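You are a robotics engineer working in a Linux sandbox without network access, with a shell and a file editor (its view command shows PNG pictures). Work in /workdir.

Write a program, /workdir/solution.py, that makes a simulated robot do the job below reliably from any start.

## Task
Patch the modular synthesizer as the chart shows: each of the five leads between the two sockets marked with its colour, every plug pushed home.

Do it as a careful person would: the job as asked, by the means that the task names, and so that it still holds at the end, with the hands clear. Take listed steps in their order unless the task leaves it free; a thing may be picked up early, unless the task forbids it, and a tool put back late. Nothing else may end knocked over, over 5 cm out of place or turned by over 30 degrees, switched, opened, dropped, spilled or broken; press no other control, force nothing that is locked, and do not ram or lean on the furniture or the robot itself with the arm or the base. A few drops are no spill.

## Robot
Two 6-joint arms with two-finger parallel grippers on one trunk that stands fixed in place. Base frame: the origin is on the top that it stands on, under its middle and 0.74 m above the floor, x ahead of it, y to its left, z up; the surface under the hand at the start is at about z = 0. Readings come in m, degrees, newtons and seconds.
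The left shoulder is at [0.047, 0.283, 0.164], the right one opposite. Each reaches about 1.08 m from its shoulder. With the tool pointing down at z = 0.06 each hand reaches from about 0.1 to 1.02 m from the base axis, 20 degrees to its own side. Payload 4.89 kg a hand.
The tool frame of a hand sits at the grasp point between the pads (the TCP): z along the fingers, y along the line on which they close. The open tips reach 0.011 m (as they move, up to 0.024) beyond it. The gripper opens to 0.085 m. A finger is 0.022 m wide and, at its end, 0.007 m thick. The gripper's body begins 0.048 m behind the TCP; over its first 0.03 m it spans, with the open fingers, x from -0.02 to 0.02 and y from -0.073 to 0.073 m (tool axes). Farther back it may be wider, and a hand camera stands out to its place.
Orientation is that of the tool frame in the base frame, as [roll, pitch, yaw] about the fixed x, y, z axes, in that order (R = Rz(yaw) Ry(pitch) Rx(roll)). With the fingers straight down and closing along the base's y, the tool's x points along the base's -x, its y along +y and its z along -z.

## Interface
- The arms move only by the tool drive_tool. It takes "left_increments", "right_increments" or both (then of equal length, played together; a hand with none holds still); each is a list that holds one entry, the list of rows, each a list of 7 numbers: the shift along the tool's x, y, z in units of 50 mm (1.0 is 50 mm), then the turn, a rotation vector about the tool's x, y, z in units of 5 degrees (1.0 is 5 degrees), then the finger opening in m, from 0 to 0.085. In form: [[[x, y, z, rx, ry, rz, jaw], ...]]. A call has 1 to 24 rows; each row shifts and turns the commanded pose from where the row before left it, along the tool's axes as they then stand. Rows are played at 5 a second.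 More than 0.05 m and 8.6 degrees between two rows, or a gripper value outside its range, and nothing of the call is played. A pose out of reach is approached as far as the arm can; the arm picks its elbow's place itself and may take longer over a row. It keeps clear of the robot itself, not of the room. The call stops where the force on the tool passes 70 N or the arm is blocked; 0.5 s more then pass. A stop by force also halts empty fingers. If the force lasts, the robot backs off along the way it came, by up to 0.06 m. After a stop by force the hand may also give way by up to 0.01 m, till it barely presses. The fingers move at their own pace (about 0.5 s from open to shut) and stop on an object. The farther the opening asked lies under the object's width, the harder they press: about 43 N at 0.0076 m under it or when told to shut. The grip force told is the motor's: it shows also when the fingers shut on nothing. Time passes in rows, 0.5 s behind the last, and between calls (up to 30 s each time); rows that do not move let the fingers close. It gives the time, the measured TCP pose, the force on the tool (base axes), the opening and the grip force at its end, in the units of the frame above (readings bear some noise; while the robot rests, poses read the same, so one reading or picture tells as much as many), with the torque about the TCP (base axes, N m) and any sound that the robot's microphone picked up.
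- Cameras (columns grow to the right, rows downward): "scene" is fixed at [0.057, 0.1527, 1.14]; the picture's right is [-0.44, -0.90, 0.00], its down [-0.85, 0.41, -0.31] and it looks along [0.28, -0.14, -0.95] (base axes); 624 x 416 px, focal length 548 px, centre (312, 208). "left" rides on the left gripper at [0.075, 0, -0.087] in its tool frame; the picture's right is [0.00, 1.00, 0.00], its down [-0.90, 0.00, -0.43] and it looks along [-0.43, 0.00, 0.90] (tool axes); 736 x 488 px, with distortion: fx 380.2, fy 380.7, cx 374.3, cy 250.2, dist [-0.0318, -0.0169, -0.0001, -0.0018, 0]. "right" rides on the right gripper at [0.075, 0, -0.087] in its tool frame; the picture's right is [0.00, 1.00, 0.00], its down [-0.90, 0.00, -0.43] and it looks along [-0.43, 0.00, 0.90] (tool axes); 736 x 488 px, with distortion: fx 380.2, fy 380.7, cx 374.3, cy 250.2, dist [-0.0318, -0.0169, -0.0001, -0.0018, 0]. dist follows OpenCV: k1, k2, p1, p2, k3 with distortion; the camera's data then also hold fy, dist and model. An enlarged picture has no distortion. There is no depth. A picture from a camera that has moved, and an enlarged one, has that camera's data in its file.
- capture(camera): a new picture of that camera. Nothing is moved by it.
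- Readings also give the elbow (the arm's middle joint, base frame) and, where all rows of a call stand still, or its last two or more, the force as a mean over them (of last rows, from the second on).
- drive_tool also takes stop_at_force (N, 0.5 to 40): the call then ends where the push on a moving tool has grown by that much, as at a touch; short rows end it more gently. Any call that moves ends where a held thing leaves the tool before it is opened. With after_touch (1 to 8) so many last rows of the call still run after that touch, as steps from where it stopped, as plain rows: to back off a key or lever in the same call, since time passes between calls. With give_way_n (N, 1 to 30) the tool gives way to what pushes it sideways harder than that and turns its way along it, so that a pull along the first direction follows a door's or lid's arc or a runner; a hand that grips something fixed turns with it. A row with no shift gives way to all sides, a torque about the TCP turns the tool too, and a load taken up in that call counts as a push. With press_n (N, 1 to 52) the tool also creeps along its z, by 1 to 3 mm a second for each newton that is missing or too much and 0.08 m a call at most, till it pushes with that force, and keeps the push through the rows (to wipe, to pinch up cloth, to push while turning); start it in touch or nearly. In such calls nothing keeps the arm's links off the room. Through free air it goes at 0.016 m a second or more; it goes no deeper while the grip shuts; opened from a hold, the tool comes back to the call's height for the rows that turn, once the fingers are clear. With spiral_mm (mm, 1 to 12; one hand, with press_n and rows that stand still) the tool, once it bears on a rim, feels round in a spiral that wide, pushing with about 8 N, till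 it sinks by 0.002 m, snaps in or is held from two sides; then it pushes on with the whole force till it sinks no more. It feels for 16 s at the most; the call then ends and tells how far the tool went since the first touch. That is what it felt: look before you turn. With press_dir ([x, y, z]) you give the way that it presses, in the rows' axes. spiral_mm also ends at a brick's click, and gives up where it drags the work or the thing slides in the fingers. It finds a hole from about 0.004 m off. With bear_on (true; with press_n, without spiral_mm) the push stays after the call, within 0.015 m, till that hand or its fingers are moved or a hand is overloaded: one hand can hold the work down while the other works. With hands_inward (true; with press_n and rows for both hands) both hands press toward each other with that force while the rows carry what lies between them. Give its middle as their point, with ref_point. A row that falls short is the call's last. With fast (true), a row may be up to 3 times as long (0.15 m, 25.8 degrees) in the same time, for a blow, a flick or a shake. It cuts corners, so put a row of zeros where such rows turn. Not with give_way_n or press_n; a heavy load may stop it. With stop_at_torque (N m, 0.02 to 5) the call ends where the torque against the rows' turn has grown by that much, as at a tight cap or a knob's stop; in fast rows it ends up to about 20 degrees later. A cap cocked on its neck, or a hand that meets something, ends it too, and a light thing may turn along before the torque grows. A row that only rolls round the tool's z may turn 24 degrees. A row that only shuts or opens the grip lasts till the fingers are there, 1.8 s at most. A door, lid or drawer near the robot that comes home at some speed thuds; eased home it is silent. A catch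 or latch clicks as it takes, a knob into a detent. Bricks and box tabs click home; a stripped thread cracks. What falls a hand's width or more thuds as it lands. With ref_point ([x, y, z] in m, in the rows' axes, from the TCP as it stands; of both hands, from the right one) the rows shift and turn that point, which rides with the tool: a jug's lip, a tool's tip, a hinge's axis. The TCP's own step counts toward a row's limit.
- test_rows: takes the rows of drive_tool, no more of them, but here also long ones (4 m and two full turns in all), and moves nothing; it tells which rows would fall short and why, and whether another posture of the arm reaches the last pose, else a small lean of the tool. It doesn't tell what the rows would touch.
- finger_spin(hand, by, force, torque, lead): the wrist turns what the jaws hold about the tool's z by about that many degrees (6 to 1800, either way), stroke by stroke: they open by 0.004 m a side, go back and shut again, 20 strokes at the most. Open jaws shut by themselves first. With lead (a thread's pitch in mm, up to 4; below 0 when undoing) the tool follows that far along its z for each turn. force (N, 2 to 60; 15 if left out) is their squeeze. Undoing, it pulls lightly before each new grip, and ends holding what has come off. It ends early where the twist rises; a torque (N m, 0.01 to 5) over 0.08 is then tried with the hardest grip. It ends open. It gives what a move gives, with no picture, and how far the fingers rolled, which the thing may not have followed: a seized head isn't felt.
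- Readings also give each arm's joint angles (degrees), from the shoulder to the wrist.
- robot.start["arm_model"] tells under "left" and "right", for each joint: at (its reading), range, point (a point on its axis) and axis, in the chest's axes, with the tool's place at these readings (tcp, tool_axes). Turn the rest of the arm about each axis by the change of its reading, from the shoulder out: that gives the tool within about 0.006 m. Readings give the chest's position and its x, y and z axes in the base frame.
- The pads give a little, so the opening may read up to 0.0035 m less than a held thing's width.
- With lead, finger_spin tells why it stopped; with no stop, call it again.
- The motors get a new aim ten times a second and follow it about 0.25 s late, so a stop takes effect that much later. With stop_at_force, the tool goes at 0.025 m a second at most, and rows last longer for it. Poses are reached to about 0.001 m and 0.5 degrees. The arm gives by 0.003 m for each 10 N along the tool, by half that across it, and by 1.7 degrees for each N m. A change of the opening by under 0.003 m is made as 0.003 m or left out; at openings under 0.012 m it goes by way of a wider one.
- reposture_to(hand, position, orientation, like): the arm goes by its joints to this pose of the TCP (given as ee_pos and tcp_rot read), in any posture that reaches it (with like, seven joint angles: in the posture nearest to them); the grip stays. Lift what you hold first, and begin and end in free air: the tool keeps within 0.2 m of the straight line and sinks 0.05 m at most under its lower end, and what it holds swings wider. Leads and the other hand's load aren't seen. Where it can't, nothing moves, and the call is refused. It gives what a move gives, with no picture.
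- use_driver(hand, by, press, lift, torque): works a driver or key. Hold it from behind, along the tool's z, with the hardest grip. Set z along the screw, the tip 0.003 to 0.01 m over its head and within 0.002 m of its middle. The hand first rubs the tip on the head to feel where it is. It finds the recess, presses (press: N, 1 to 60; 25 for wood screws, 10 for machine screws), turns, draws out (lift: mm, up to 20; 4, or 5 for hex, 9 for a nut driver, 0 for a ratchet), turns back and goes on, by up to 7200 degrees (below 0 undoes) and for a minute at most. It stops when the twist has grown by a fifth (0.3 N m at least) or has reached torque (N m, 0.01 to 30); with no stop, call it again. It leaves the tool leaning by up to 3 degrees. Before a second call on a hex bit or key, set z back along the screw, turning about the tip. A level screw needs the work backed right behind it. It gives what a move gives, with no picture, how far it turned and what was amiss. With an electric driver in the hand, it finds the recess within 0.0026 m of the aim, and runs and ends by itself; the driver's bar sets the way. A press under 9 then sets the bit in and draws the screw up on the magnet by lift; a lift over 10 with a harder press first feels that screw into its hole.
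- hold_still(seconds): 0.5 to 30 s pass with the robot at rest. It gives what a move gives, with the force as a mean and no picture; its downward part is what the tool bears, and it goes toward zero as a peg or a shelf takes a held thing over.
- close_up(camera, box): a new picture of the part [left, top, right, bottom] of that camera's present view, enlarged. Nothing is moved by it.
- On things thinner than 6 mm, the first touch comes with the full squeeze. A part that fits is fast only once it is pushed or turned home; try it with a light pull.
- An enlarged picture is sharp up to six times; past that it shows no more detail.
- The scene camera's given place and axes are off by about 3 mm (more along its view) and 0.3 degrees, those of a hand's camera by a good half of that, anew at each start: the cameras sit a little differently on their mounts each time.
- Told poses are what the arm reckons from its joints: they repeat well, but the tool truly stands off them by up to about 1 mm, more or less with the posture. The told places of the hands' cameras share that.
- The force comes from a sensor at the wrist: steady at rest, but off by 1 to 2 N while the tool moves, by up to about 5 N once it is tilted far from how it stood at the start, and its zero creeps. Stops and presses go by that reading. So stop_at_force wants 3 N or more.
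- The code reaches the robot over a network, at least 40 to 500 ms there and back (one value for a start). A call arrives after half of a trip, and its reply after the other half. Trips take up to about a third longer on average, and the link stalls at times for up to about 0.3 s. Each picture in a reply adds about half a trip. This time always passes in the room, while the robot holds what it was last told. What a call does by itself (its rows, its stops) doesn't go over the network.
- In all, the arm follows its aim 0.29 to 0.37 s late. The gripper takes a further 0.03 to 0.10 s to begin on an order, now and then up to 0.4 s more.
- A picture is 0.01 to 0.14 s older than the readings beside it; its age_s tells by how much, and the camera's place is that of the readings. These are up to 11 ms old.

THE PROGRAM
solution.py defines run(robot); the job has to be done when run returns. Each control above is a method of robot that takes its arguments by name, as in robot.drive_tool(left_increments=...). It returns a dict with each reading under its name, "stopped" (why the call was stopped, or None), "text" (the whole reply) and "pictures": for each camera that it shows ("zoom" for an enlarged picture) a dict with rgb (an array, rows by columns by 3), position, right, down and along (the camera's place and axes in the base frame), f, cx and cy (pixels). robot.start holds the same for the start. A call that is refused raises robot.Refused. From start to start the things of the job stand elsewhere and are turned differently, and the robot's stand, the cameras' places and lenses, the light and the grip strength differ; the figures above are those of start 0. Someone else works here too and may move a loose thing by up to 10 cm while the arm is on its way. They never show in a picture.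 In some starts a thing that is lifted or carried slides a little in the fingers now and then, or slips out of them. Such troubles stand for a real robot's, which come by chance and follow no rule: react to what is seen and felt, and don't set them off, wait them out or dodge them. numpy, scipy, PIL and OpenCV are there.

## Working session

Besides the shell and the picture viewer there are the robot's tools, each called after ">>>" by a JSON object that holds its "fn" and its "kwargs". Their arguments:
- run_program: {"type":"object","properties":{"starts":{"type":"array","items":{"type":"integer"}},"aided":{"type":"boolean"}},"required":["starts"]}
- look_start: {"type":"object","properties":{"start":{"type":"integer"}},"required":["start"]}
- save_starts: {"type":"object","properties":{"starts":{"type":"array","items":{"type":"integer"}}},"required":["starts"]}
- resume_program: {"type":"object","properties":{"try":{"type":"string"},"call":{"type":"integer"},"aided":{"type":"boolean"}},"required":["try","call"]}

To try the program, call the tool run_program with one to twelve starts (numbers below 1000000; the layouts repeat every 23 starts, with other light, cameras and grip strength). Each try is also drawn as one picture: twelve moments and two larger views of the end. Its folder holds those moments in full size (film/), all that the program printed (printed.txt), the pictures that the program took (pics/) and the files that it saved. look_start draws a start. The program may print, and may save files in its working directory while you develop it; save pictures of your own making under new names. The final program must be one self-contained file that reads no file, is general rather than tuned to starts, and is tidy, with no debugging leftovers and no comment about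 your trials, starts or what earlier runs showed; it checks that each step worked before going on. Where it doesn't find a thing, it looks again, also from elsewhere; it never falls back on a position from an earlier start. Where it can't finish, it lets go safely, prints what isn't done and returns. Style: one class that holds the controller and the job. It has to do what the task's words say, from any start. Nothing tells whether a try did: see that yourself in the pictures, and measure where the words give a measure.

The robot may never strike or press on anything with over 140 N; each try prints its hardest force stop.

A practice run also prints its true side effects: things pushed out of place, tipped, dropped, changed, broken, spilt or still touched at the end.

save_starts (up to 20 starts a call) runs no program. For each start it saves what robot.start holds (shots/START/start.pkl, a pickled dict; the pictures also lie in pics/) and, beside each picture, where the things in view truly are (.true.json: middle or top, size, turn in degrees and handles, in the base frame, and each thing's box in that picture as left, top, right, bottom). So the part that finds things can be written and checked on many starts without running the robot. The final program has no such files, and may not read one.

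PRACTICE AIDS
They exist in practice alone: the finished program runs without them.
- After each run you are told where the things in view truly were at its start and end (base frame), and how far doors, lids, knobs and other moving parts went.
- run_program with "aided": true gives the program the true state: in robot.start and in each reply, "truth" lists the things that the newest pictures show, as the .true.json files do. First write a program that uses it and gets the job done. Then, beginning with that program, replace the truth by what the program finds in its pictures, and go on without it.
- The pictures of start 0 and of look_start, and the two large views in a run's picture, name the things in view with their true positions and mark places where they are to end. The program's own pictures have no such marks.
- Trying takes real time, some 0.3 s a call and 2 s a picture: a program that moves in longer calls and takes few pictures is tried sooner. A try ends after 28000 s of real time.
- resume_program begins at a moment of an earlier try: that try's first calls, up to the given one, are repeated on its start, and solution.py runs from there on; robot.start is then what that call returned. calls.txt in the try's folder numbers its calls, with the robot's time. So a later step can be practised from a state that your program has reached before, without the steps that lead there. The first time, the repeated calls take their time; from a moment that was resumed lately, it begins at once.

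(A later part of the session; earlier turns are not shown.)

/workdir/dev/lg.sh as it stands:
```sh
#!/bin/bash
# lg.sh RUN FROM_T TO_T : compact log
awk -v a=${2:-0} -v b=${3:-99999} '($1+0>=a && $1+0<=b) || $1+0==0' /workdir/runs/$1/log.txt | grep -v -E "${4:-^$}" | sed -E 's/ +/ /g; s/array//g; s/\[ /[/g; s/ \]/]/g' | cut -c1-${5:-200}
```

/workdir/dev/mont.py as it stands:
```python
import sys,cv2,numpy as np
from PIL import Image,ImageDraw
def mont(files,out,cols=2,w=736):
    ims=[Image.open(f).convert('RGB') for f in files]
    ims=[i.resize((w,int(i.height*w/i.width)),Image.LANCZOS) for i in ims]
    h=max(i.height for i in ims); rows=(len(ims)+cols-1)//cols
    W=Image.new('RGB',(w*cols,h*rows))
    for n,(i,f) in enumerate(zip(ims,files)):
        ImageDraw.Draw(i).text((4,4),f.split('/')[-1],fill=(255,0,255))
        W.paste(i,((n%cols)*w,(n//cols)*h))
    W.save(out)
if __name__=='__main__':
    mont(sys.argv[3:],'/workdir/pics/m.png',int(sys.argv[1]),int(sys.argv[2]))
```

```bash
cd /workdir; dev/lg.sh 010_start0 83 999 'cand (yel|blue|gre|pur)|File|\^|self\.|raise|try|^ \[' 170;dev/lg.sh 010_start11 100 999 'cand (yel|blue|gre|pur)|File|\^|self\.|raise|try|^ \[| at ' 170; python3 dev/mont.py 4 480 runs/010_start0/{s0*,v018*,v021*}.jpg runs/010_start11/{s0*,v018*,v021*}.jpg runs/010_start8/{s0*,v018*,v020*}.jpg
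```

```text
 83.5 at left [225.77 146.24 196.21] err [0.71 0.37 -0.79] 0.412 F [0. 0.6 0.3] w 0.085 j [34. -26. 132. 106. 90. 115.]
 83.5 snap v015_l
 85.3 at left [150.67 159.44 196.91] err [0.45 0.37 -0.09] 0.000 F [0.3 -0.1 0.] w 0.085 j [42. -35. 136. 101. 90. 122.]
 85.3 snap v016_l
 85.3 cand red [186.27 153.35 4.58] [-0.12 -0.99 -0.06] 1.400 0.600 0.963 [26, 25]
 85.3 cand red [198.17 129.62 106.7] [-0.13 -0.99 0.04] 0.847 0.279 0.037 [2, 0]
 85.3 cand red [233.69 147.29 5.1] [-0.11 -0.99 -0.01] 1.400 0.600 1.000 [26, 26]
 85.3 choices [(np.float64(-0.33), 'left', ([181., 109., 7.]))]
 85.3 PICK left red [181.06 109.25 7.] [-0.12 -0.99 0.]
 88.1 at left [182.27 121.54 125.11] err [-0.26 -0.12 -0.39] 0.198 F [-0.3 0.3 -0.2] w 0.085 j [43. -20. 140. 120. 90. 126.]
 88.1 grip 0.000 0.030 [0. 0. 1.] [-0. -0. -1.]
 89.7 at left [182.17 121.54 75.71] err [-0.36 -0.12 0.21] 0.305 F [-0.2 -0.1 0.2] w 0.030 j [43. -14. 145. 131. 90. 126.]
 89.7 snap v017_l
 89.7 still (np.float64(1.0), [26], ([0.18, -0.54, 0.67]))
 91.5 at left [183.17 121.74 33.61] err [0.64 0.08 0.11] 0.398 F [0.1 0.1 0.4] w 0.030 j [43. -6. 149. 143. 90. 127.]
 92.9 down [0.04 -0.82 -0.09] None
 94.0 jaw left 0.000 0.006 41.500 [0.2 0.3 0.2]
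 96.2 at left [182.17 122.34 125.91] err [-0.36 0.68 0.41] 0.345 F [0.3 0. -0.9] w 0.006 j [43. -20. 140. 120. 90. 126.]
 99.9 at left [200.57 149.74 251.91] err [0.24 -0.35 0.11] 0.200 F [-0.5 0.7 0.] w 0.006 j [60. -29. 133. 113. 121. 73.]
 99.9 meeting 0.784
 99.9 HANDOVER left [200.23 149.65 230.11] [-0.82 -0.22 -0.52]
 105.0 at right [298.53 212.06 336.29] err [-1.75 -0.22 0.73] 0.417 F [-0.7 -0.7 0.4] w 0.040 j [50. 50. 19. 32. 67. 27.]
 105.0 snap v018_r
 107.0 at right [318.63 144.46 336.79] err [0.47 -0.14 1.23] 0.131 F [-0.5 -0.3 0.3] w 0.040 j [45. 38. 40. 39. 70. 23.]
 107.0 snap v019_r
 107.0 seen (np.float64(1.0), [22, 22], ([2.66, -0. , 2.94]), ([-0. , -0. , 0.03]))
 108.8 at right [289.83 172.66 308.39] err [0.26 -0.66 -0.99] 0.293 F [-0.2 -0.6 0.3] w 0.040 j [48. 38. 44. 46. 68. 26.]
 110.8 at right [250.83 163.86 264.39] err [-0.05 0.79 -0.29] 0.293 F [-0.3 -0.6 0.9] w 0.040 j [50. 33. 60. 56. 67. 28.]
 112.1 jaw right 0.000 0.014 42.800 [0.4 -1.6 0.4]
 113.3 jaw left 0.030 0.030 0.000 [-0.5 0.6 0.]
 115.2 at left [160.27 139.74 320.31] err [0.23 0.71 0.26] 0.222 F [-0.1 1. 0.] w 0.030 j [69. -29. 122. 96. 122. 83.]
 115.2 snap v020_r
 115.2 hold (np.float64(0.8125), [12], ([0.27, -0.1 , -0.94]), ([0.02, -0.01, -0.]))
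 117.7 at right [288.73 37.36 208.59] err [0.61 -0.71 0.41] 0.361 F [-0.7 -0.4 0.3] w 0.014 j [40. 22. 83. 66. 74. 19.]
 117.7 choices []
 122.0 at left [180.57 107.14 188.61] err [-0.33 -0.77 0.1] 0.111 F [0.6 0.4 0.] w 0.085 j [36. -35. 142. 119. 78. -43.]
 122.0 snap v021_l
 123.8 at left [256.17 121.54 187.71] err [0.42 0.43 -0.8] 0.234 F [0.5 0.2 -0.6] w 0.085 j [24. -29. 139. 120. 76. -55.]
 123.8 snap v022_l
 123.8 cand red [269.33 198.93 50.32] [-0.88 0.38 0.27] 0.342 0.025 0.400 [1, 3]
 123.8 choices []
 123.8 Traceback (most recent call last):
RuntimeError: no red plug can be gripped

 103.9 meeting 0.866
 103.9 HANDOVER left [300.32 450.7 229.52] [0. 0.85 -0.53]
 109.5 snap v018_r
 111.5 snap v019_r
 111.5 seen (np.float64(1.0), [22, 22], ([0.8 , -0.78, 0.73]), ([-0. , -0. , 0.03]))
 116.6 jaw right 0.000 0.014 37.200 [1.6 -1.8 0.4]
 117.8 jaw left 0.030 0.030 0.000 [-0.6 -1.3 0.6]
 119.8 snap v020_r
 119.8 hold (np.float64(1.0), [15], ([0.08, -0.04, -0.02]), ([0.02, -0. , -0.01]))
 124.1 choices []
 127.2 snap v021_l
 128.9 snap v022_l
 128.9 cand red [261.36 289.15 24.24] [-0.59 0.58 -0.57] 1.397 0.667 1.000 [26, 26]
 128.9 cand red [243.32 131.51 189.13] [0.12 0.99 0.07] 0.442 0.548 0.091 [0, 1]
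 128.9 choices []
 128.9 Traceback (most recent call last):
RuntimeError: no red plug can be gripped
```

View /workdir/pics/m.png

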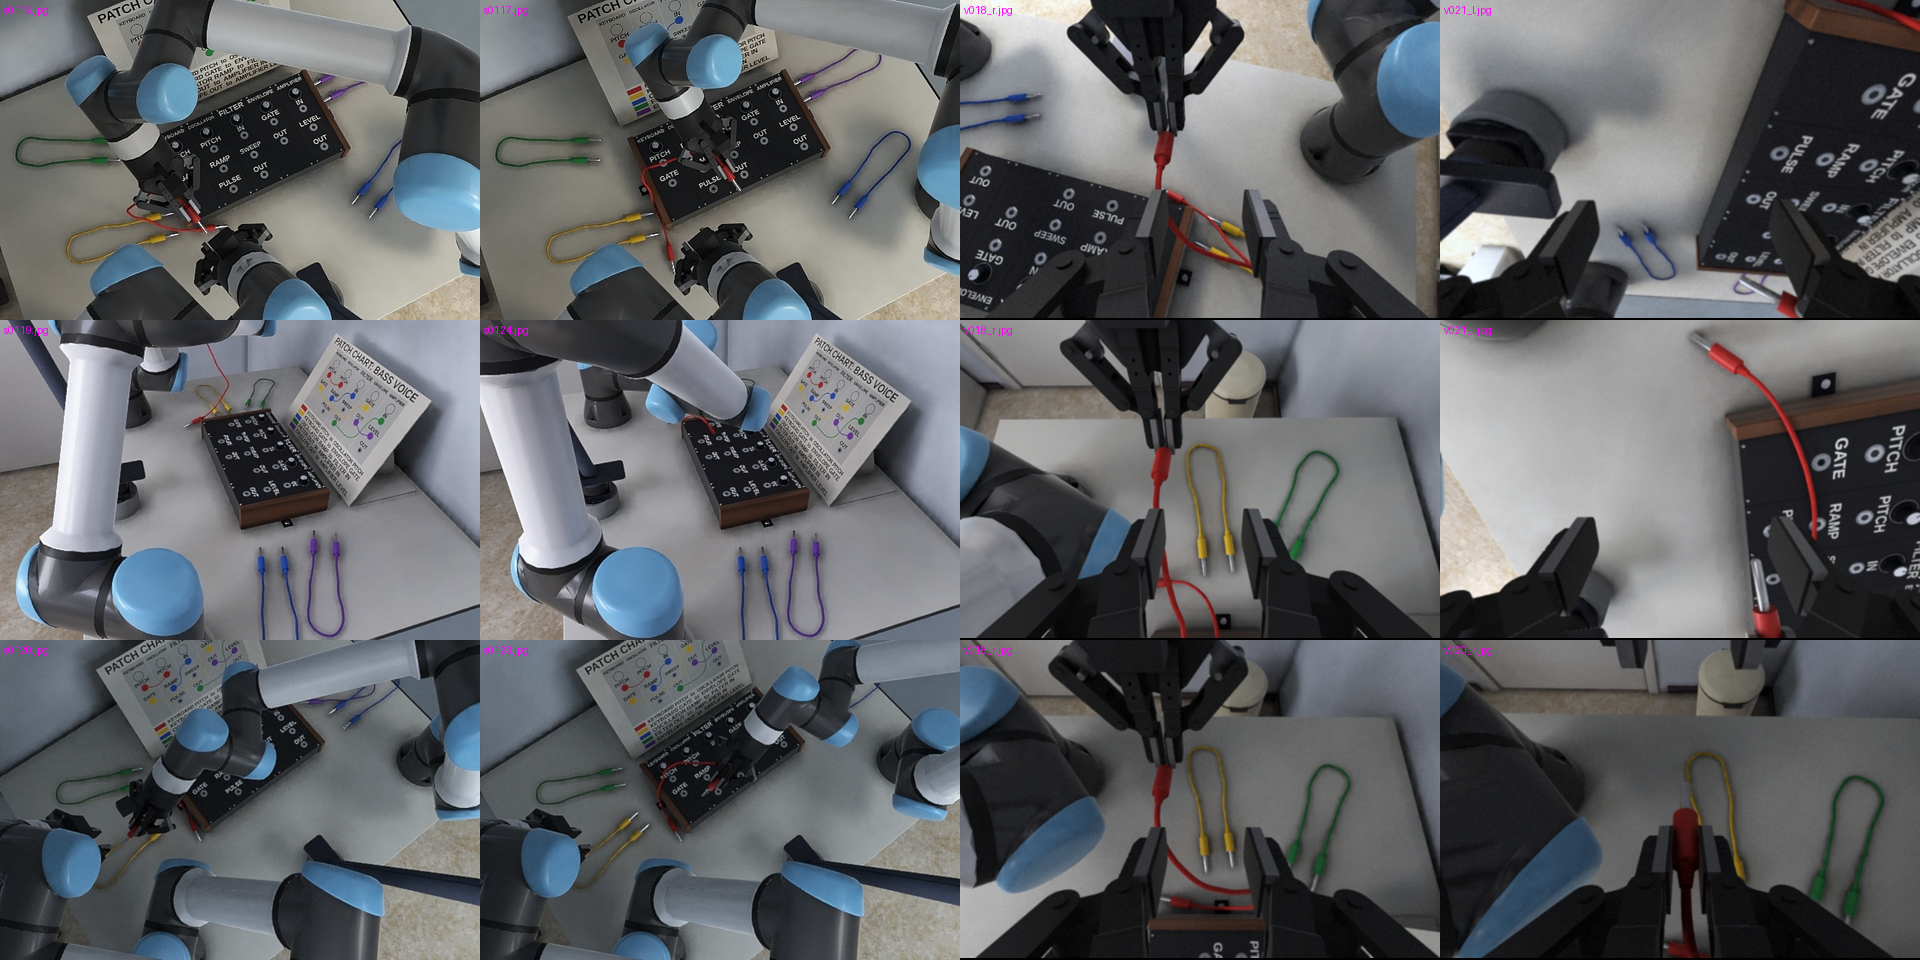

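```bash
cd /workdir; wc -l src/*.py; cat src/0_head.py src/1_init.py src/2_arms.py
```

```text
  121 src/0_head.py
   21 src/1_init.py
  127 src/2_arms.py
  182 src/3_motion.py
  369 src/4_pictures.py
  100 src/5_looking.py
  250 src/6_hands.py
   65 src/7_job.py
    3 src/9_run.py
 1238 total
"""Patch a modular synthesizer as its chart shows.

One hand lifts a plug by its pin, the other takes it over by the barrel and pushes it into its socket.
Lengths are in metres, angles in radians and forces in newtons, in the robot's base frame.
"""
import itertools
from types import SimpleNamespace as Record

import cv2
import numpy as np
from scipy.ndimage import gaussian_filter1d, map_coordinates
from scipy.optimize import least_squares
from scipy.spatial.distance import cdist
from scipy.spatial.transform import Rotation

AHEAD, LEFT, UP = np.eye(3)
HANDS = ("left", "right")
OTHER = {"left": "right", "right": "left"}
SIDE = {"left": 1, "right": -1}
HUES = {"red": 0, "yellow": 45, "green": 135, "blue": 223, "purple": 267}

# A plug, measured back from the tip of its pin, and its cable.
PIN_END, BARREL_END, PLUG_END = 0.028, 0.060, 0.072
BARREL_MIDDLE = (PIN_END + BARREL_END) / 2
PIN_RADIUS, BARREL_RADIUS = 0.0032, 0.007
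CABLE_LENGTH = 0.38
EDGE_INSET = 0.5  # pixels by which shading and rounded rims draw the coloured edge in

# The synthesizer's case around its sockets, and the chart's stand.
CASE_HEIGHT, KNOB_BEHIND = 0.058, 0.041
CASE_FRONT, CASE_BACK, CASE_SIDE = 0.026, 0.085, 0.051
CHART_WIDTH, CHART_HEIGHT = 0.42, 0.265

# The gripper, in its tool frame.
JAW_OPEN, FINGERTIP = 0.085, 0.0238
CAMERA = np.array([0.075, 0.0, -0.087])

# How a plug is held for plugging in: by the barrel, leaning so that the cable passes the palm.
BARREL_HOLD = Record(tip=np.array([0.0139, 0.0, 0.0641]), axis=np.array([np.sin(0.26), 0.0, np.cos(0.26)]))
HOVER = 0.10

# The robot's own post, the gap that moves keep, and how far apart a lead's ends may be drawn.
POLE = Record(middle=0.6 * UP, axes=np.eye(3), half=np.array([0.05, 0.05, 0.6]))
POLE_BEADS = np.array([[0, 0, z, 0.05] for z in np.arange(0, 1, 0.04)])
MARGIN = 0.012
SPAN = 0.78 * CABLE_LENGTH


def norm(vectors):
    return np.sqrt(np.sum(np.square(vectors), axis=-1))


def unit(vectors):
    return np.asarray(vectors, float) / np.maximum(norm(vectors), 1e-12)[..., None]


def cross(a, b):
    return np.array([a[1] * b[2] - a[2] * b[1], a[2] * b[0] - a[0] * b[2], a[0] * b[1] - a[1] * b[0]])


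def level(vector):
    return np.asarray(vector) * [1, 1, 0]


def heading(angle):
    return np.array([np.cos(angle), np.sin(angle), 0.0])


def spin(axis, angle):
    x, y, z = axis
    skew = np.array([[0, -z, y], [z, 0, -x], [-y, x, 0]])
    return np.eye(3) + np.sin(angle) * skew + (1 - np.cos(angle)) * (skew @ skew)


def turn_about(axis, a, b):
    """The angle about the axis that leads from direction a to direction b."""
    return np.arctan2(axis @ cross(a, b), a @ b - (a @ axis) * (b @ axis))


def angle_between(a, b):
    return np.arccos(np.clip(a @ b, -1, 1))


def turn_between(axes_a, axes_b):
    return np.arccos(np.clip((np.sum(axes_a * axes_b) - 1) / 2, -1, 1))


def frame(z, towards_x):
    """Axes (as columns) with the given z, and x as near to the given direction as can be."""
    z = unit(z)
    x = unit(towards_x - z * (z @ towards_x))
    return np.column_stack([x, cross(z, x), z])


def beads(a, b, radius, gap):
    """Spheres (x, y, z, radius) that fill a rod from a to b."""
    count = int(np.ceil(norm(np.subtract(b, a)) / gap)) + 1
    return np.column_stack([np.linspace(a, b, count), np.full(count, radius)])


def box_distance(box, points):
    excess = np.abs((points - box.middle) @ box.axes) - box.half
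    return norm(np.maximum(excess, 0)) + np.minimum(excess.max(axis=-1), 0)


def box_hides(box, eye, points):
    start, step = (eye - box.middle) @ box.axes, (points - eye) @ box.axes + 1e-12
    a, b = (-box.half - start) / step, (box.half - start) / step
    enter, leave = np.minimum(a, b).max(axis=-1), np.maximum(a, b).min(axis=-1)
    return (enter < leave) & (enter < 1) & (leave > 0)


def segment_distance(a, b, points):
    share = np.clip((points - a) @ (b - a) / max((b - a) @ (b - a), 1e-12), 0, 1)
    return norm(points - a - share[..., None] * (b - a))


def point_on(plug, from_tip):
    return plug.tip - np.multiply.outer(from_tip, plug.axis)


class Patcher:
    """The controller of the two arms, and the job.

    A step that doesn't work out raises RuntimeError; the job then takes stock and tries again.
    """

    def __init__(self, robot):
        self.robot, self.reply = robot, robot.start
        chest = np.array(robot.start["chest position"], float)
        self.arms = {hand: self.build_arm(robot.start["arm_model"][hand], chest) for hand in HANDS}
        self.jaw = {hand: JAW_OPEN for hand in HANDS}
        self.held = {hand: None for hand in HANDS}
        self.mount = {hand: np.zeros(9) for hand in HANDS}
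        self.white, self.shapes = {}, {}
        self.case = self.chart = self.sockets = self.patch = None
        self.wall = np.inf
        self.bumps = np.zeros((0, 4))
        self.filled = {}
        self.loose = {colour: [] for colour in HUES}
        self.random = np.random.default_rng(0)

    # ------------------------------------------------------------------ the arms' geometry

    @staticmethod
    def build_arm(model, chest):
        used = [0, 1, 3, 4, 5, 6]
        arm = Record(at=np.radians(model["at"])[used], limits=np.radians(model["range"])[used],
                     points=np.array(model["point"])[used] + chest, axes=unit(np.array(model["axis"])[used]),
                     tcp=np.array(model["tcp"]) + chest,
                     tool=Rotation.from_matrix(np.array(model["tool_axes"]).T).as_matrix())
        root, shoulder, elbow, forearm_end = arm.points[:4]
        hinge = arm.axes[1]
        arm.hand_length = (arm.tcp - arm.points[4]) @ arm.tool[:, 2]
        wrist = arm.tcp - arm.hand_length * arm.tool[:, 2]
        arm.offset = (wrist - root) @ hinge
        arm.knuckle = (wrist - forearm_end) @ arm.axes[4]
        arm.upper, arm.fore = (link - hinge * (link @ hinge) for link in (elbow - shoulder, forearm_end - elbow))
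        out, bend = hinge * np.sign(arm.offset), wrist - arm.knuckle * arm.axes[4]
        base = level(root) + shoulder[2] * UP
        arm.links = [beads(base - 0.13 * UP, base + 0.02 * UP, 0.078, 0.05),
                     np.vstack([beads(base + 0.05 * out, base + 0.158 * out, 0.066, 0.04),
                                beads(base + 0.138 * out, elbow + 0.131 * out, 0.06, 0.05)]),
                     np.vstack([beads(elbow + 0.02 * out, elbow + 0.14 * out, 0.064, 0.05),
                                beads(elbow, forearm_end, 0.05, 0.045)]),
                     beads(forearm_end - 0.02 * out, bend, 0.05, 0.04),
                     beads(bend - 0.015 * unit(wrist - bend), wrist, 0.05, 0.04)]
        return arm

    def chain(self, hand, joints):
        """How each link is turned and shifted from where the arm's model has it."""
        arm = self.arms[hand]
        turn, shift, links = np.eye(3), np.zeros(3), []
        for axis, point, angle in zip(arm.axes, arm.points, joints - arm.at):
            step = spin(axis, angle)
            shift = shift + turn @ (point - step @ point)
            turn = turn @ step
            links.append((turn, shift))
        return links

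    def posture(self, hand, place, axes):
        """The arm's state for a pose of the tool, with the elbow up as it starts; None if there is none."""
        arm = self.arms[hand]
        hinge = arm.axes[1]
        wrist = place - arm.hand_length * axes[:, 2] - arm.points[0]
        reach = wrist[0] ** 2 + wrist[1] ** 2 - arm.offset ** 2
        if reach < 0.06 ** 2:
            return None
        pan = turn_about(arm.axes[0], np.sqrt(reach) * cross(hinge, UP) + arm.offset * hinge, wrist)
        back = spin(arm.axes[0], -pan)
        tool = back @ axes
        if abs(hinge @ tool[:, 2]) > 0.93:
            return None
        knuckle = unit(cross(hinge, tool[:, 2])) * np.sign(cross(hinge, arm.tool[:, 2]) @ arm.axes[4])
        end = arm.points[0] + back @ wrist - knuckle * arm.knuckle - arm.points[1]
        end -= hinge * (end @ hinge)
        upper, fore = norm(arm.upper), norm(arm.fore)
        cosine = (end @ end - upper ** 2 - fore ** 2) / (2 * upper * fore)
        if not -0.93 < cosine < 0.96:
            return None
        elbow = np.arccos(cosine) - turn_about(hinge, arm.upper, arm.fore)
        lift = turn_about(hinge, arm.upper + spin(hinge, elbow) @ arm.fore, end)
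        pitch = turn_about(hinge, arm.axes[4], knuckle)
        tool = spin(hinge, -pitch) @ tool
        yaw = turn_about(arm.axes[4], arm.tool[:, 2], tool[:, 2])
        roll = turn_about(arm.axes[5], arm.tool[:, 0], spin(arm.axes[4], -yaw) @ tool[:, 0])
        joints = arm.at + [pan, lift, elbow, (pitch - lift - elbow) * np.sign(arm.axes[3] @ hinge), yaw, roll]
        middle = arm.limits.mean(axis=1)
        joints = (joints - middle + np.pi) % (2 * np.pi) - np.pi + middle
        if np.any(joints < arm.limits[:, 0] + 0.04) or np.any(joints > arm.limits[:, 1] - 0.04):
            return None
        return Record(hand=hand, place=np.asarray(place, float), axes=axes, joints=joints)

    def state(self, hand):
        return Record(hand=hand, place=self.reply[hand + "_ee_pos"] + self.mount[hand][6:],
                      axes=Rotation.from_euler("xyz", self.reply[hand + "_tcp_rot"], degrees=True).as_matrix(),
                      joints=np.radians(np.delete(self.reply[hand + "_joint angles"], 2)))

    def width(self, hand):
        return self.reply[hand + "_width"]

    def force(self, hand):
        return np.array(self.reply[hand + "_ft_force"], float)

    @staticmethod
    def finger_root(width):
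        """Where a finger is hinged to its linkage at an opening: y and z in the tool frame."""
        y = 0.0075 + width / 2
        return y, np.sqrt(0.0575 ** 2 - (y - 0.0132) ** 2) - 0.0776

    def finger_boxes(self, hand):
        state, width = self.state(hand), self.width(hand)
        y, z = self.finger_root(width)
        parts = [((0, sign * (width / 2 + 0.0045), z + 0.026), (0.011, 0.004, 0.019)) for sign in (1, -1)]
        parts += [((0, sign * (y + 0.008), z + 0.004), (0.014, 0.012, 0.016)) for sign in (1, -1)]
        parts += [((0, sign * (y / 2 + 0.036), z / 2 - 0.037), (0.016, 0.034 - y / 2, 0.03)) for sign in (1, -1)]
        parts += [((0, 0, -0.16), (0.036, 0.04, 0.09))]
        return [Record(middle=state.place + state.axes @ middle, axes=state.axes, half=np.array(half))
                for middle, half in parts]

    def hand_spheres(self, width):
        """Spheres that fill a hand with its camera, in the tool frame."""
        width = round(width, 3)
        if width not in self.shapes:
            y, z = self.finger_root(width)
            crank = 0.8 * (1 - width / JAW_OPEN) - 0.13
            knuckle = np.array([0, 0.0306 + 0.0318 * np.cos(crank), 0.0318 * np.sin(crank) - 0.0836])
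            parts = [beads((0, y + 0.013, z - 0.005), knuckle, 0.015, 0.018)]
            for x in (-1, 1):
                pad = (0.0065 * x, width / 2 + 0.004)
                parts += [beads((*pad, z + 0.040), (*pad, z + 0.010), 0.0045, 0.008),
                          beads((0.0105 * x, width / 2, z + 0.044), (0.0105 * x, width / 2 + 0.007, z + 0.044), 0, 1),
                          beads((0.004 * x, y + 0.002, z + 0.014), (0.004 * x, y + 0.006, z), 0.010, 0.02),
                          beads((0.011 * x, y, z - 0.002), (0.011 * x, 0.013, -0.07), 0.009, 0.02)]
            finger = np.vstack(parts)
            self.shapes[width] = np.vstack([finger, finger * [1, -1, 1, 1],
                                            beads((0, 0, -0.098), (0, 0, -0.262), 0.046, 0.033),
                                            beads(CAMERA + [0.003, 0, -0.008], (0.05, 0, -0.125), 0.024, 0.025)])
        return self.shapes[width]

    def spheres(self, state, width=None):
        """An arm as spheres in the room: those of its links, and those of its hand."""
        if not hasattr(state, "links"):
            state.links = [np.column_stack([link[:, :3] @ turn.T + shift, link[:, 3]])
                           for link, (turn, shift) in zip(self.arms[state.hand].links,
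                                                          self.chain(state.hand, state.joints))]
        shape = self.hand_spheres(self.width(state.hand) if width is None else width)
        return state.links, np.column_stack([shape[:, :3] @ state.axes.T + state.place, shape[:, 3]])
```

```bash
cd /workdir; cat src/3_motion.py src/5_looking.py
```

```text
    # ------------------------------------------------------------------ clearance

    def room_gap(self, spheres, roomy=False, skip=None):
        """The least gap between spheres and the room; if roomy, the space of the cables over the panel counts too."""
        points = spheres[:, :3]
        boxes = [box for box in (POLE, self.case, self.chart) if box]
        if roomy and self.filled:
            boxes.append(Record(middle=self.case.middle, axes=self.case.axes, half=self.case.half + [0, 0, 0.075]))
        gaps = [points[:, 2], self.wall - points[:, 0]] + [box_distance(box, points) for box in boxes]
        standing = [beads(self.sockets[index], self.sockets[index] + 0.045 * UP, 0.009, 0.009)
                    for index in self.filled if index != skip]
        return min((np.min(gaps, axis=0) - spheres[:, 3]).min(), self.gap(spheres, np.vstack([self.bumps] + standing)))

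    @staticmethod
    def gap(a, b):
        return (cdist(a[:, :3], b[:, :3]) - a[:, 3:] - b[:, 3]).min() if len(a) and len(b) else np.inf

    def clearance(self, states, others=None, widths=None, roomy=False, skip=None):
        """The least gap of the arms in these states to the room, to themselves and to the other arm."""
        everyone = {hand: self.state(hand) for hand in HANDS if hand not in states} | (others or {}) | states
        bodies = {hand: self.spheres(state, (widths or {}).get(hand)) for hand, state in everyone.items()}
        least = self.gap(*(np.vstack([*links, palm]) for links, palm in bodies.values()))
        for hand, state in states.items():
            links, palm = bodies[hand]
            if roomy and self.held[hand]:
                plug = self.plug_in(state)
                palm = np.vstack([palm, beads(plug.tip, point_on(plug, PLUG_END), BARREL_RADIUS, 0.02)])
            least = min(least, self.room_gap(np.vstack([*links[2:], palm]), roomy, skip),
                        self.gap(palm, np.vstack(links[:2])), self.gap(palm[palm[:, 3] < 0.04], links[2]),
                        self.gap(np.vstack(links[3:]), np.vstack(links[:2])), self.gap(links[1], POLE_BEADS))
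        return least

    def plug_in(self, state):
        """Where the plug that a hand holds is, with the hand in this state."""
        hold = self.held[state.hand]
        return Record(tip=state.place + state.axes @ hold.tip, axis=state.axes @ hold.axis)

    def span(self, states):
        """How far apart the ends of the lead in hand are, where both are fast."""
        holders = [hand for hand in HANDS if self.held[hand]]
        ends = [point_on(self.plug_in(states.get(hand) or self.state(hand)), PLUG_END) for hand in holders]
        ends += [self.sockets[index] + (PLUG_END - PIN_END) * UP for index, colour in self.filled.items()
                 if holders and colour == self.held[holders[0]].colour]
        return norm(ends[0] - ends[1]) if len(ends) == 2 else 0.0

    # ------------------------------------------------------------------ motion

    def turning(self, start, goal):
        """The tool's axes on the way between two states, by the share of the way; big turns follow the joints."""
        if np.abs(goal.joints - start.joints).max() < 1.0:
            vector = Rotation.from_matrix(start.axes.T @ goal.axes).as_rotvec()
            return lambda share: start.axes @ spin(unit(vector), share * norm(vector))
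        tool = self.arms[start.hand].tool
        return lambda share: self.chain(start.hand, start.joints + share * (goal.joints - start.joints))[-1][0] @ tool

    def leg(self, starts, goals, step=0.04):
        """The states, row by row, of a straight move that eases in and out; None if an arm can't follow it."""
        turnings = {hand: self.turning(starts[hand], goal) for hand, goal in goals.items()}
        rows = 0.0
        for hand, goal in goals.items():
            samples = [turnings[hand](share) for share in np.linspace(0, 1, 7)]
            turn = 6 * max(turn_between(a, b) for a, b in zip(samples, samples[1:]))
            rows = max(rows, norm(goal.place - starts[hand].place) / step, turn / np.radians(7.5))
        count = int(np.ceil(rows)) + 2
        speeds = np.minimum(1, np.minimum(np.arange(count) + 0.5, count - np.arange(count) - 0.5) / 2)
        way, last = [], starts
        for share in np.cumsum(speeds)[:-1] / speeds.sum():
            way.append({hand: self.posture(hand, starts[hand].place + share * (goal.place - starts[hand].place),
                                           turnings[hand](share)) for hand, goal in goals.items()})
            if not all(way[-1].values()):
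                return None
        for states in way + [goals]:
            if any(np.abs(states[hand].joints - last[hand].joints).max() > 0.6 for hand in goals):
                return None
            last = states
        return way + [goals]

    def route(self, goals, widths=None, detours=25):
        """Legs that lead to the goals clear of everything and without straining the lead; None if none is found."""
        starts = {hand: self.state(hand) for hand in goals}
        others = {hand: self.state(hand) for hand in HANDS if hand not in goals}
        widths = {hand: max(self.width(hand), (widths or {}).get(hand, 0)) for hand in goals}
        margin = min(MARGIN, *(self.clearance(ends, others, widths, roomy=True) - 0.002 for ends in (starts, goals)))
        slack = max(SPAN, self.span(starts), self.span(goals)) + 0.005

        def raised(states, by):
            return {hand: self.posture(hand, state.place + by * UP, state.axes) for hand, state in states.items()}

        def aside(scatter):
            share = self.random.uniform(0.2, 0.8)
            return {hand: self.posture(hand, starts[hand].place + share * (goal.place - starts[hand].place)
                                       + self.random.normal(0, scatter, 3) + scatter * UP,
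                                       self.turning(starts[hand], goal)(self.random.uniform()))
                    for hand, goal in goals.items()}

        plans = [[], [raised(goals, 0.08)], [raised(starts, 0.08)], [raised(starts, 0.1), raised(goals, 0.1)]]
        for stops in itertools.chain(plans, ([aside(0.05 + 0.1 * i / detours)] for i in range(detours))):
            if not all(all(stop.values()) for stop in stops):
                continue
            legs = []
            for a, b in zip([starts] + stops, stops + [goals]):
                way = self.leg(a, b)
                if not way or any(self.span(states) > slack or self.clearance(states, others, widths, True) < margin
                                  for states in way):
                    break
                legs.append(way)
            else:
                return legs
        return None

    def drive(self, rows, **options):
        """Play rows for one hand or both; tells why the call stopped, if it did."""
        self.reply = self.robot.drive_tool(**{hand + "_increments": [[[float(value) for value in row] for row in part]]
                                              for hand, part in rows.items()}, **options)
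        self.log("STOP", self.reply["stopped"]) if self.reply["stopped"] else None  #D
        return self.reply["stopped"]

    def follow(self, way, **options):
        rows = {}
        for hand in way[0]:
            states = [self.state(hand)] + [states[hand] for states in way]
            rows[hand] = [[*a.axes.T @ (b.place - a.place) / 0.05,
                           *Rotation.from_matrix(a.axes.T @ b.axes).as_rotvec(degrees=True) / 5, self.jaw[hand]]
                          for a, b in zip(states, states[1:])]
        for first in range(0, len(way), 24):
            stopped = self.drive({hand: part[first:first + 24] for hand, part in rows.items()}, **options)
            if stopped:
                raise RuntimeError(f"a move was stopped: {stopped}")
        for hand, goal in way[-1].items():
            self.log("  at", hand, self.state(hand).place * 1000, "err", (self.state(hand).place - goal.place) * 1000, np.degrees(turn_between(self.state(hand).axes, goal.axes)), "F", self.force(hand), "w", self.width(hand), "j", np.degrees(self.state(hand).joints).round())  #D
            if norm(self.state(hand).place - goal.place) > 0.015:
                raise RuntimeError(f"the {hand} arm fell short of its aim")

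    def travel(self, options, widths=None):
        """Go to the first option that has a route; each has its goals for one hand or both. Gives that option."""
        for option in itertools.islice(options, 12):
            legs = self.route(option.goals, widths)
            if legs:
                self.jaw.update(widths or {})
                for way in legs:
                    self.follow(way)
                return option
        raise RuntimeError("no free way was found")

    def glide(self, goal, step=0.025, **options):
        """A short straight move whose way has been checked before."""
        way = goal and self.leg({goal.hand: self.state(goal.hand)}, {goal.hand: goal}, step)
        if not way:
            raise RuntimeError("a straight move is out of reach")
        self.follow(way, **options)

    def shifted(self, state, shift):
        return self.posture(state.hand, state.place + shift, state.axes)

    def nudge(self, hand, shift, step=0.004, **options):
        """Shift the commanded pose, whatever the arm has given way by; tells whether the call stopped."""
        count = int(np.ceil(norm(shift) / step)) or 1
        return self.drive({hand: [[*self.state(hand).axes.T @ shift / 0.05 / count, 0, 0, 0, self.jaw[hand]]] * count},
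                          **options)

    def set_jaw(self, hand, width):
        self.jaw[hand] = width
        self.nudge(hand, np.zeros(3))
        self.log("  jaw", hand, width, self.width(hand), self.reply[hand + "_finger_force"], self.force(hand))  #D

    def reachable(self, hand, poses, width=None, margin=MARGIN):
        """Options for travel out of (cost, place, axes): those that are free, the cheapest and nearest first."""
        now = self.state(hand)
        states = [(cost, self.posture(hand, place, axes)) for cost, place, axes in poses]
        states = [(cost + 0.15 * np.abs(state.joints - now.joints).max(), state) for cost, state in states if state]
        for _, state in sorted(states, key=lambda entry: entry[0]):
            if self.span({hand: state}) <= SPAN and self.clearance({hand: state}, None, {hand: width}, True) >= margin:
                yield Record(goals={hand: state})

    def park(self, hand):
        side = SIDE[hand] * LEFT
        spot = 0.36 * AHEAD + 0.54 * side + 0.36 * UP
        if norm(self.state(hand).place - spot) > 0.02:
            poses = [(norm(shift) * 5 + 0.2 * abs(yaw), spot + shift, frame(-UP, spin(UP, yaw) @ -side))
                     for shift in (0 * UP, 0.1 * UP, -0.1 * side) for yaw in np.radians([0, -45, 45, -90, 90])]
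            self.travel(self.reachable(hand, poses, JAW_OPEN), {hand: JAW_OPEN})

    # ------------------------------------------------------------------ looking

    def snap_from(self, hand, place, axes):
        """A view from this pose, or from the nearest one that is free."""
        shifts = [np.array(shift) for shift in itertools.product((0, -0.03, -0.06), (0, -0.03, 0.03), (0, 0.04))]
        poses = [(10 * norm(shift), place + shift, axes) for shift in shifts]
        self.travel(self.reachable(hand, poses, JAW_OPEN), {hand: JAW_OPEN})
        return self.snap(hand)

    def in_sight(self, state, target):
        eye = state.place + state.axes @ CAMERA
        links, palm = self.spheres(self.state(OTHER[state.hand]))
        body = np.vstack([*links, palm, *self.spheres(state)[0][:3]])
        return (np.all(segment_distance(eye, target, body[:, :3]) > body[:, 3] + 0.005)
                and not any(box_hides(box, eye, target) for box in (self.case, self.chart, POLE) if box))

    def stereo(self, hand, target, facing, distance):
        """Two views of a place from side by side, if possible with the camera on the facing side of the hand."""
        poses = []
        for yaw, lean, farther in itertools.product(np.radians(np.arange(0, 360, 20)), (0, 0.3, -0.3, 0.55), (0, 0.07)):
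            side = heading(yaw)
            axes = frame(-UP * np.cos(lean) - side * np.sin(lean), side)
            poses.append((0.3 * angle_between(side, unit(level(facing))) + abs(lean) + 5 * farther,
                          target - axes[:, 2] * (distance + farther) - axes[:, 1] * 0.2 * distance, axes))

        def options():
            for option in self.reachable(hand, poses, JAW_OPEN):
                first = option.goals[hand]
                option.second = self.shifted(first, first.axes[:, 1] * 0.4 * distance)
                if (option.second and np.abs(option.second.joints - first.joints).max() < 0.8
                        and self.clearance({hand: option.second}, None, {hand: JAW_OPEN}, True) >= MARGIN
                        and self.in_sight(first, target) and self.in_sight(option.second, target)):
                    yield option

        second = self.travel(options(), {hand: JAW_OPEN}).second
        views = [self.snap(hand)]
        self.glide(second, step=0.04)
        return views + [self.snap(hand)]

    def free_plugs(self, views, colour):
        """The plugs of a colour in the views that are neither in a socket nor in a hand."""
        taken = [self.sockets[index] + 0.016 * UP for index, name in self.filled.items() if name == colour]
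        taken += [point_on(self.plug_in(self.state(hand)), BARREL_MIDDLE) for hand in HANDS if self.held[hand]]
        plugs = [plug for plug in self.find_plugs(views, colour)
                 if all(norm(point_on(plug, BARREL_MIDDLE) - point) > 0.02 for point in taken)]
        for plug in plugs:
            plug.views = views
        return [self.rest(plug, colour) for plug in plugs[:2]]

    def note_plugs(self, views):
        for colour in HUES:
            if self.missing(colour):
                plugs = self.free_plugs(views, colour)
                unseen = [old for old in self.loose[colour]
                          if not all(self.visible(view, point_on(old, BARREL_MIDDLE)) for view in views)]
                self.loose[colour] = (plugs + unseen)[:2]

    def survey(self):
        """Measure the panel with both cameras, read the chart and note where the leads lie."""
        down = frame(-UP, -AHEAD)
        panel_views, chart_views = [], []
        self.park("right")
        for hand in HANDS:
            side = SIDE[hand] * LEFT
            for spot in ((0.33, 0), (0.3, 0.2), (0.3, -0.2), (0.42, 0), (0.22, 0)):
                view = self.snap_from(hand, np.array([*spot, 0.33]), down)
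                rings = self.on_plane(view, self.find_rings(view, CASE_HEIGHT), CASE_HEIGHT * UP)
                if len(rings) >= 2 * len(HUES):
                    break
            else:
                raise RuntimeError("the synthesizer's sockets were not found")
            middle = np.median(rings, axis=0)
            panel_views += [view, self.snap_from(hand, middle + 0.03 * side + 0.2 * UP, frame(-UP, side)),
                            self.snap_from(hand, middle + 0.04 * AHEAD + 0.15 * UP, frame(-UP - 0.45 * AHEAD, -AHEAD)),
                            self.snap_from(hand, middle - 0.03 * side + 0.2 * UP, frame(-UP, -side))]
            chart_views.append(self.snap_from(hand, middle * LEFT + 0.06 * side + [0.4, 0, 0.35],
                                              frame(0.7 * AHEAD - UP, -AHEAD)))
            if hand == "left":
                self.park(hand)
        if not self.measure_panel(panel_views):
            raise RuntimeError("the synthesizer's sockets could not be measured")
        for view in chart_views:
            self.mount_view(view, self.mount[view.hand])
        others = itertools.product((0.33, 0.42), (0, 0.1, -0.1), (0.5, 0.9))
        while not self.read_chart(chart_views):
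            x, y, lean = next(others, (None, None, None))
            if x is None:
                raise RuntimeError("the chart could not be read")
            chart_views = [self.snap_from("right", np.array([x, y + shift, 0.36]), frame(lean * AHEAD - UP, -AHEAD))
                           for shift in (-0.05, 0.05)]
        self.log("patch", self.patch, "wall", self.wall, self.sockets.T * 1000)  #D
        for hand in ("right", "left"):
            side = SIDE[hand] * LEFT
            self.note_plugs(self.stereo(hand, level(self.case.middle) + 0.28 * side, side, 0.33))
            self.park(hand)
        self.log("loose", {c: [(p.tip * 1000).round() for p in ps] for c, ps in self.loose.items()})  #D

    def missing(self, colour):
        return [index for index in self.patch[colour] if index not in self.filled]
```

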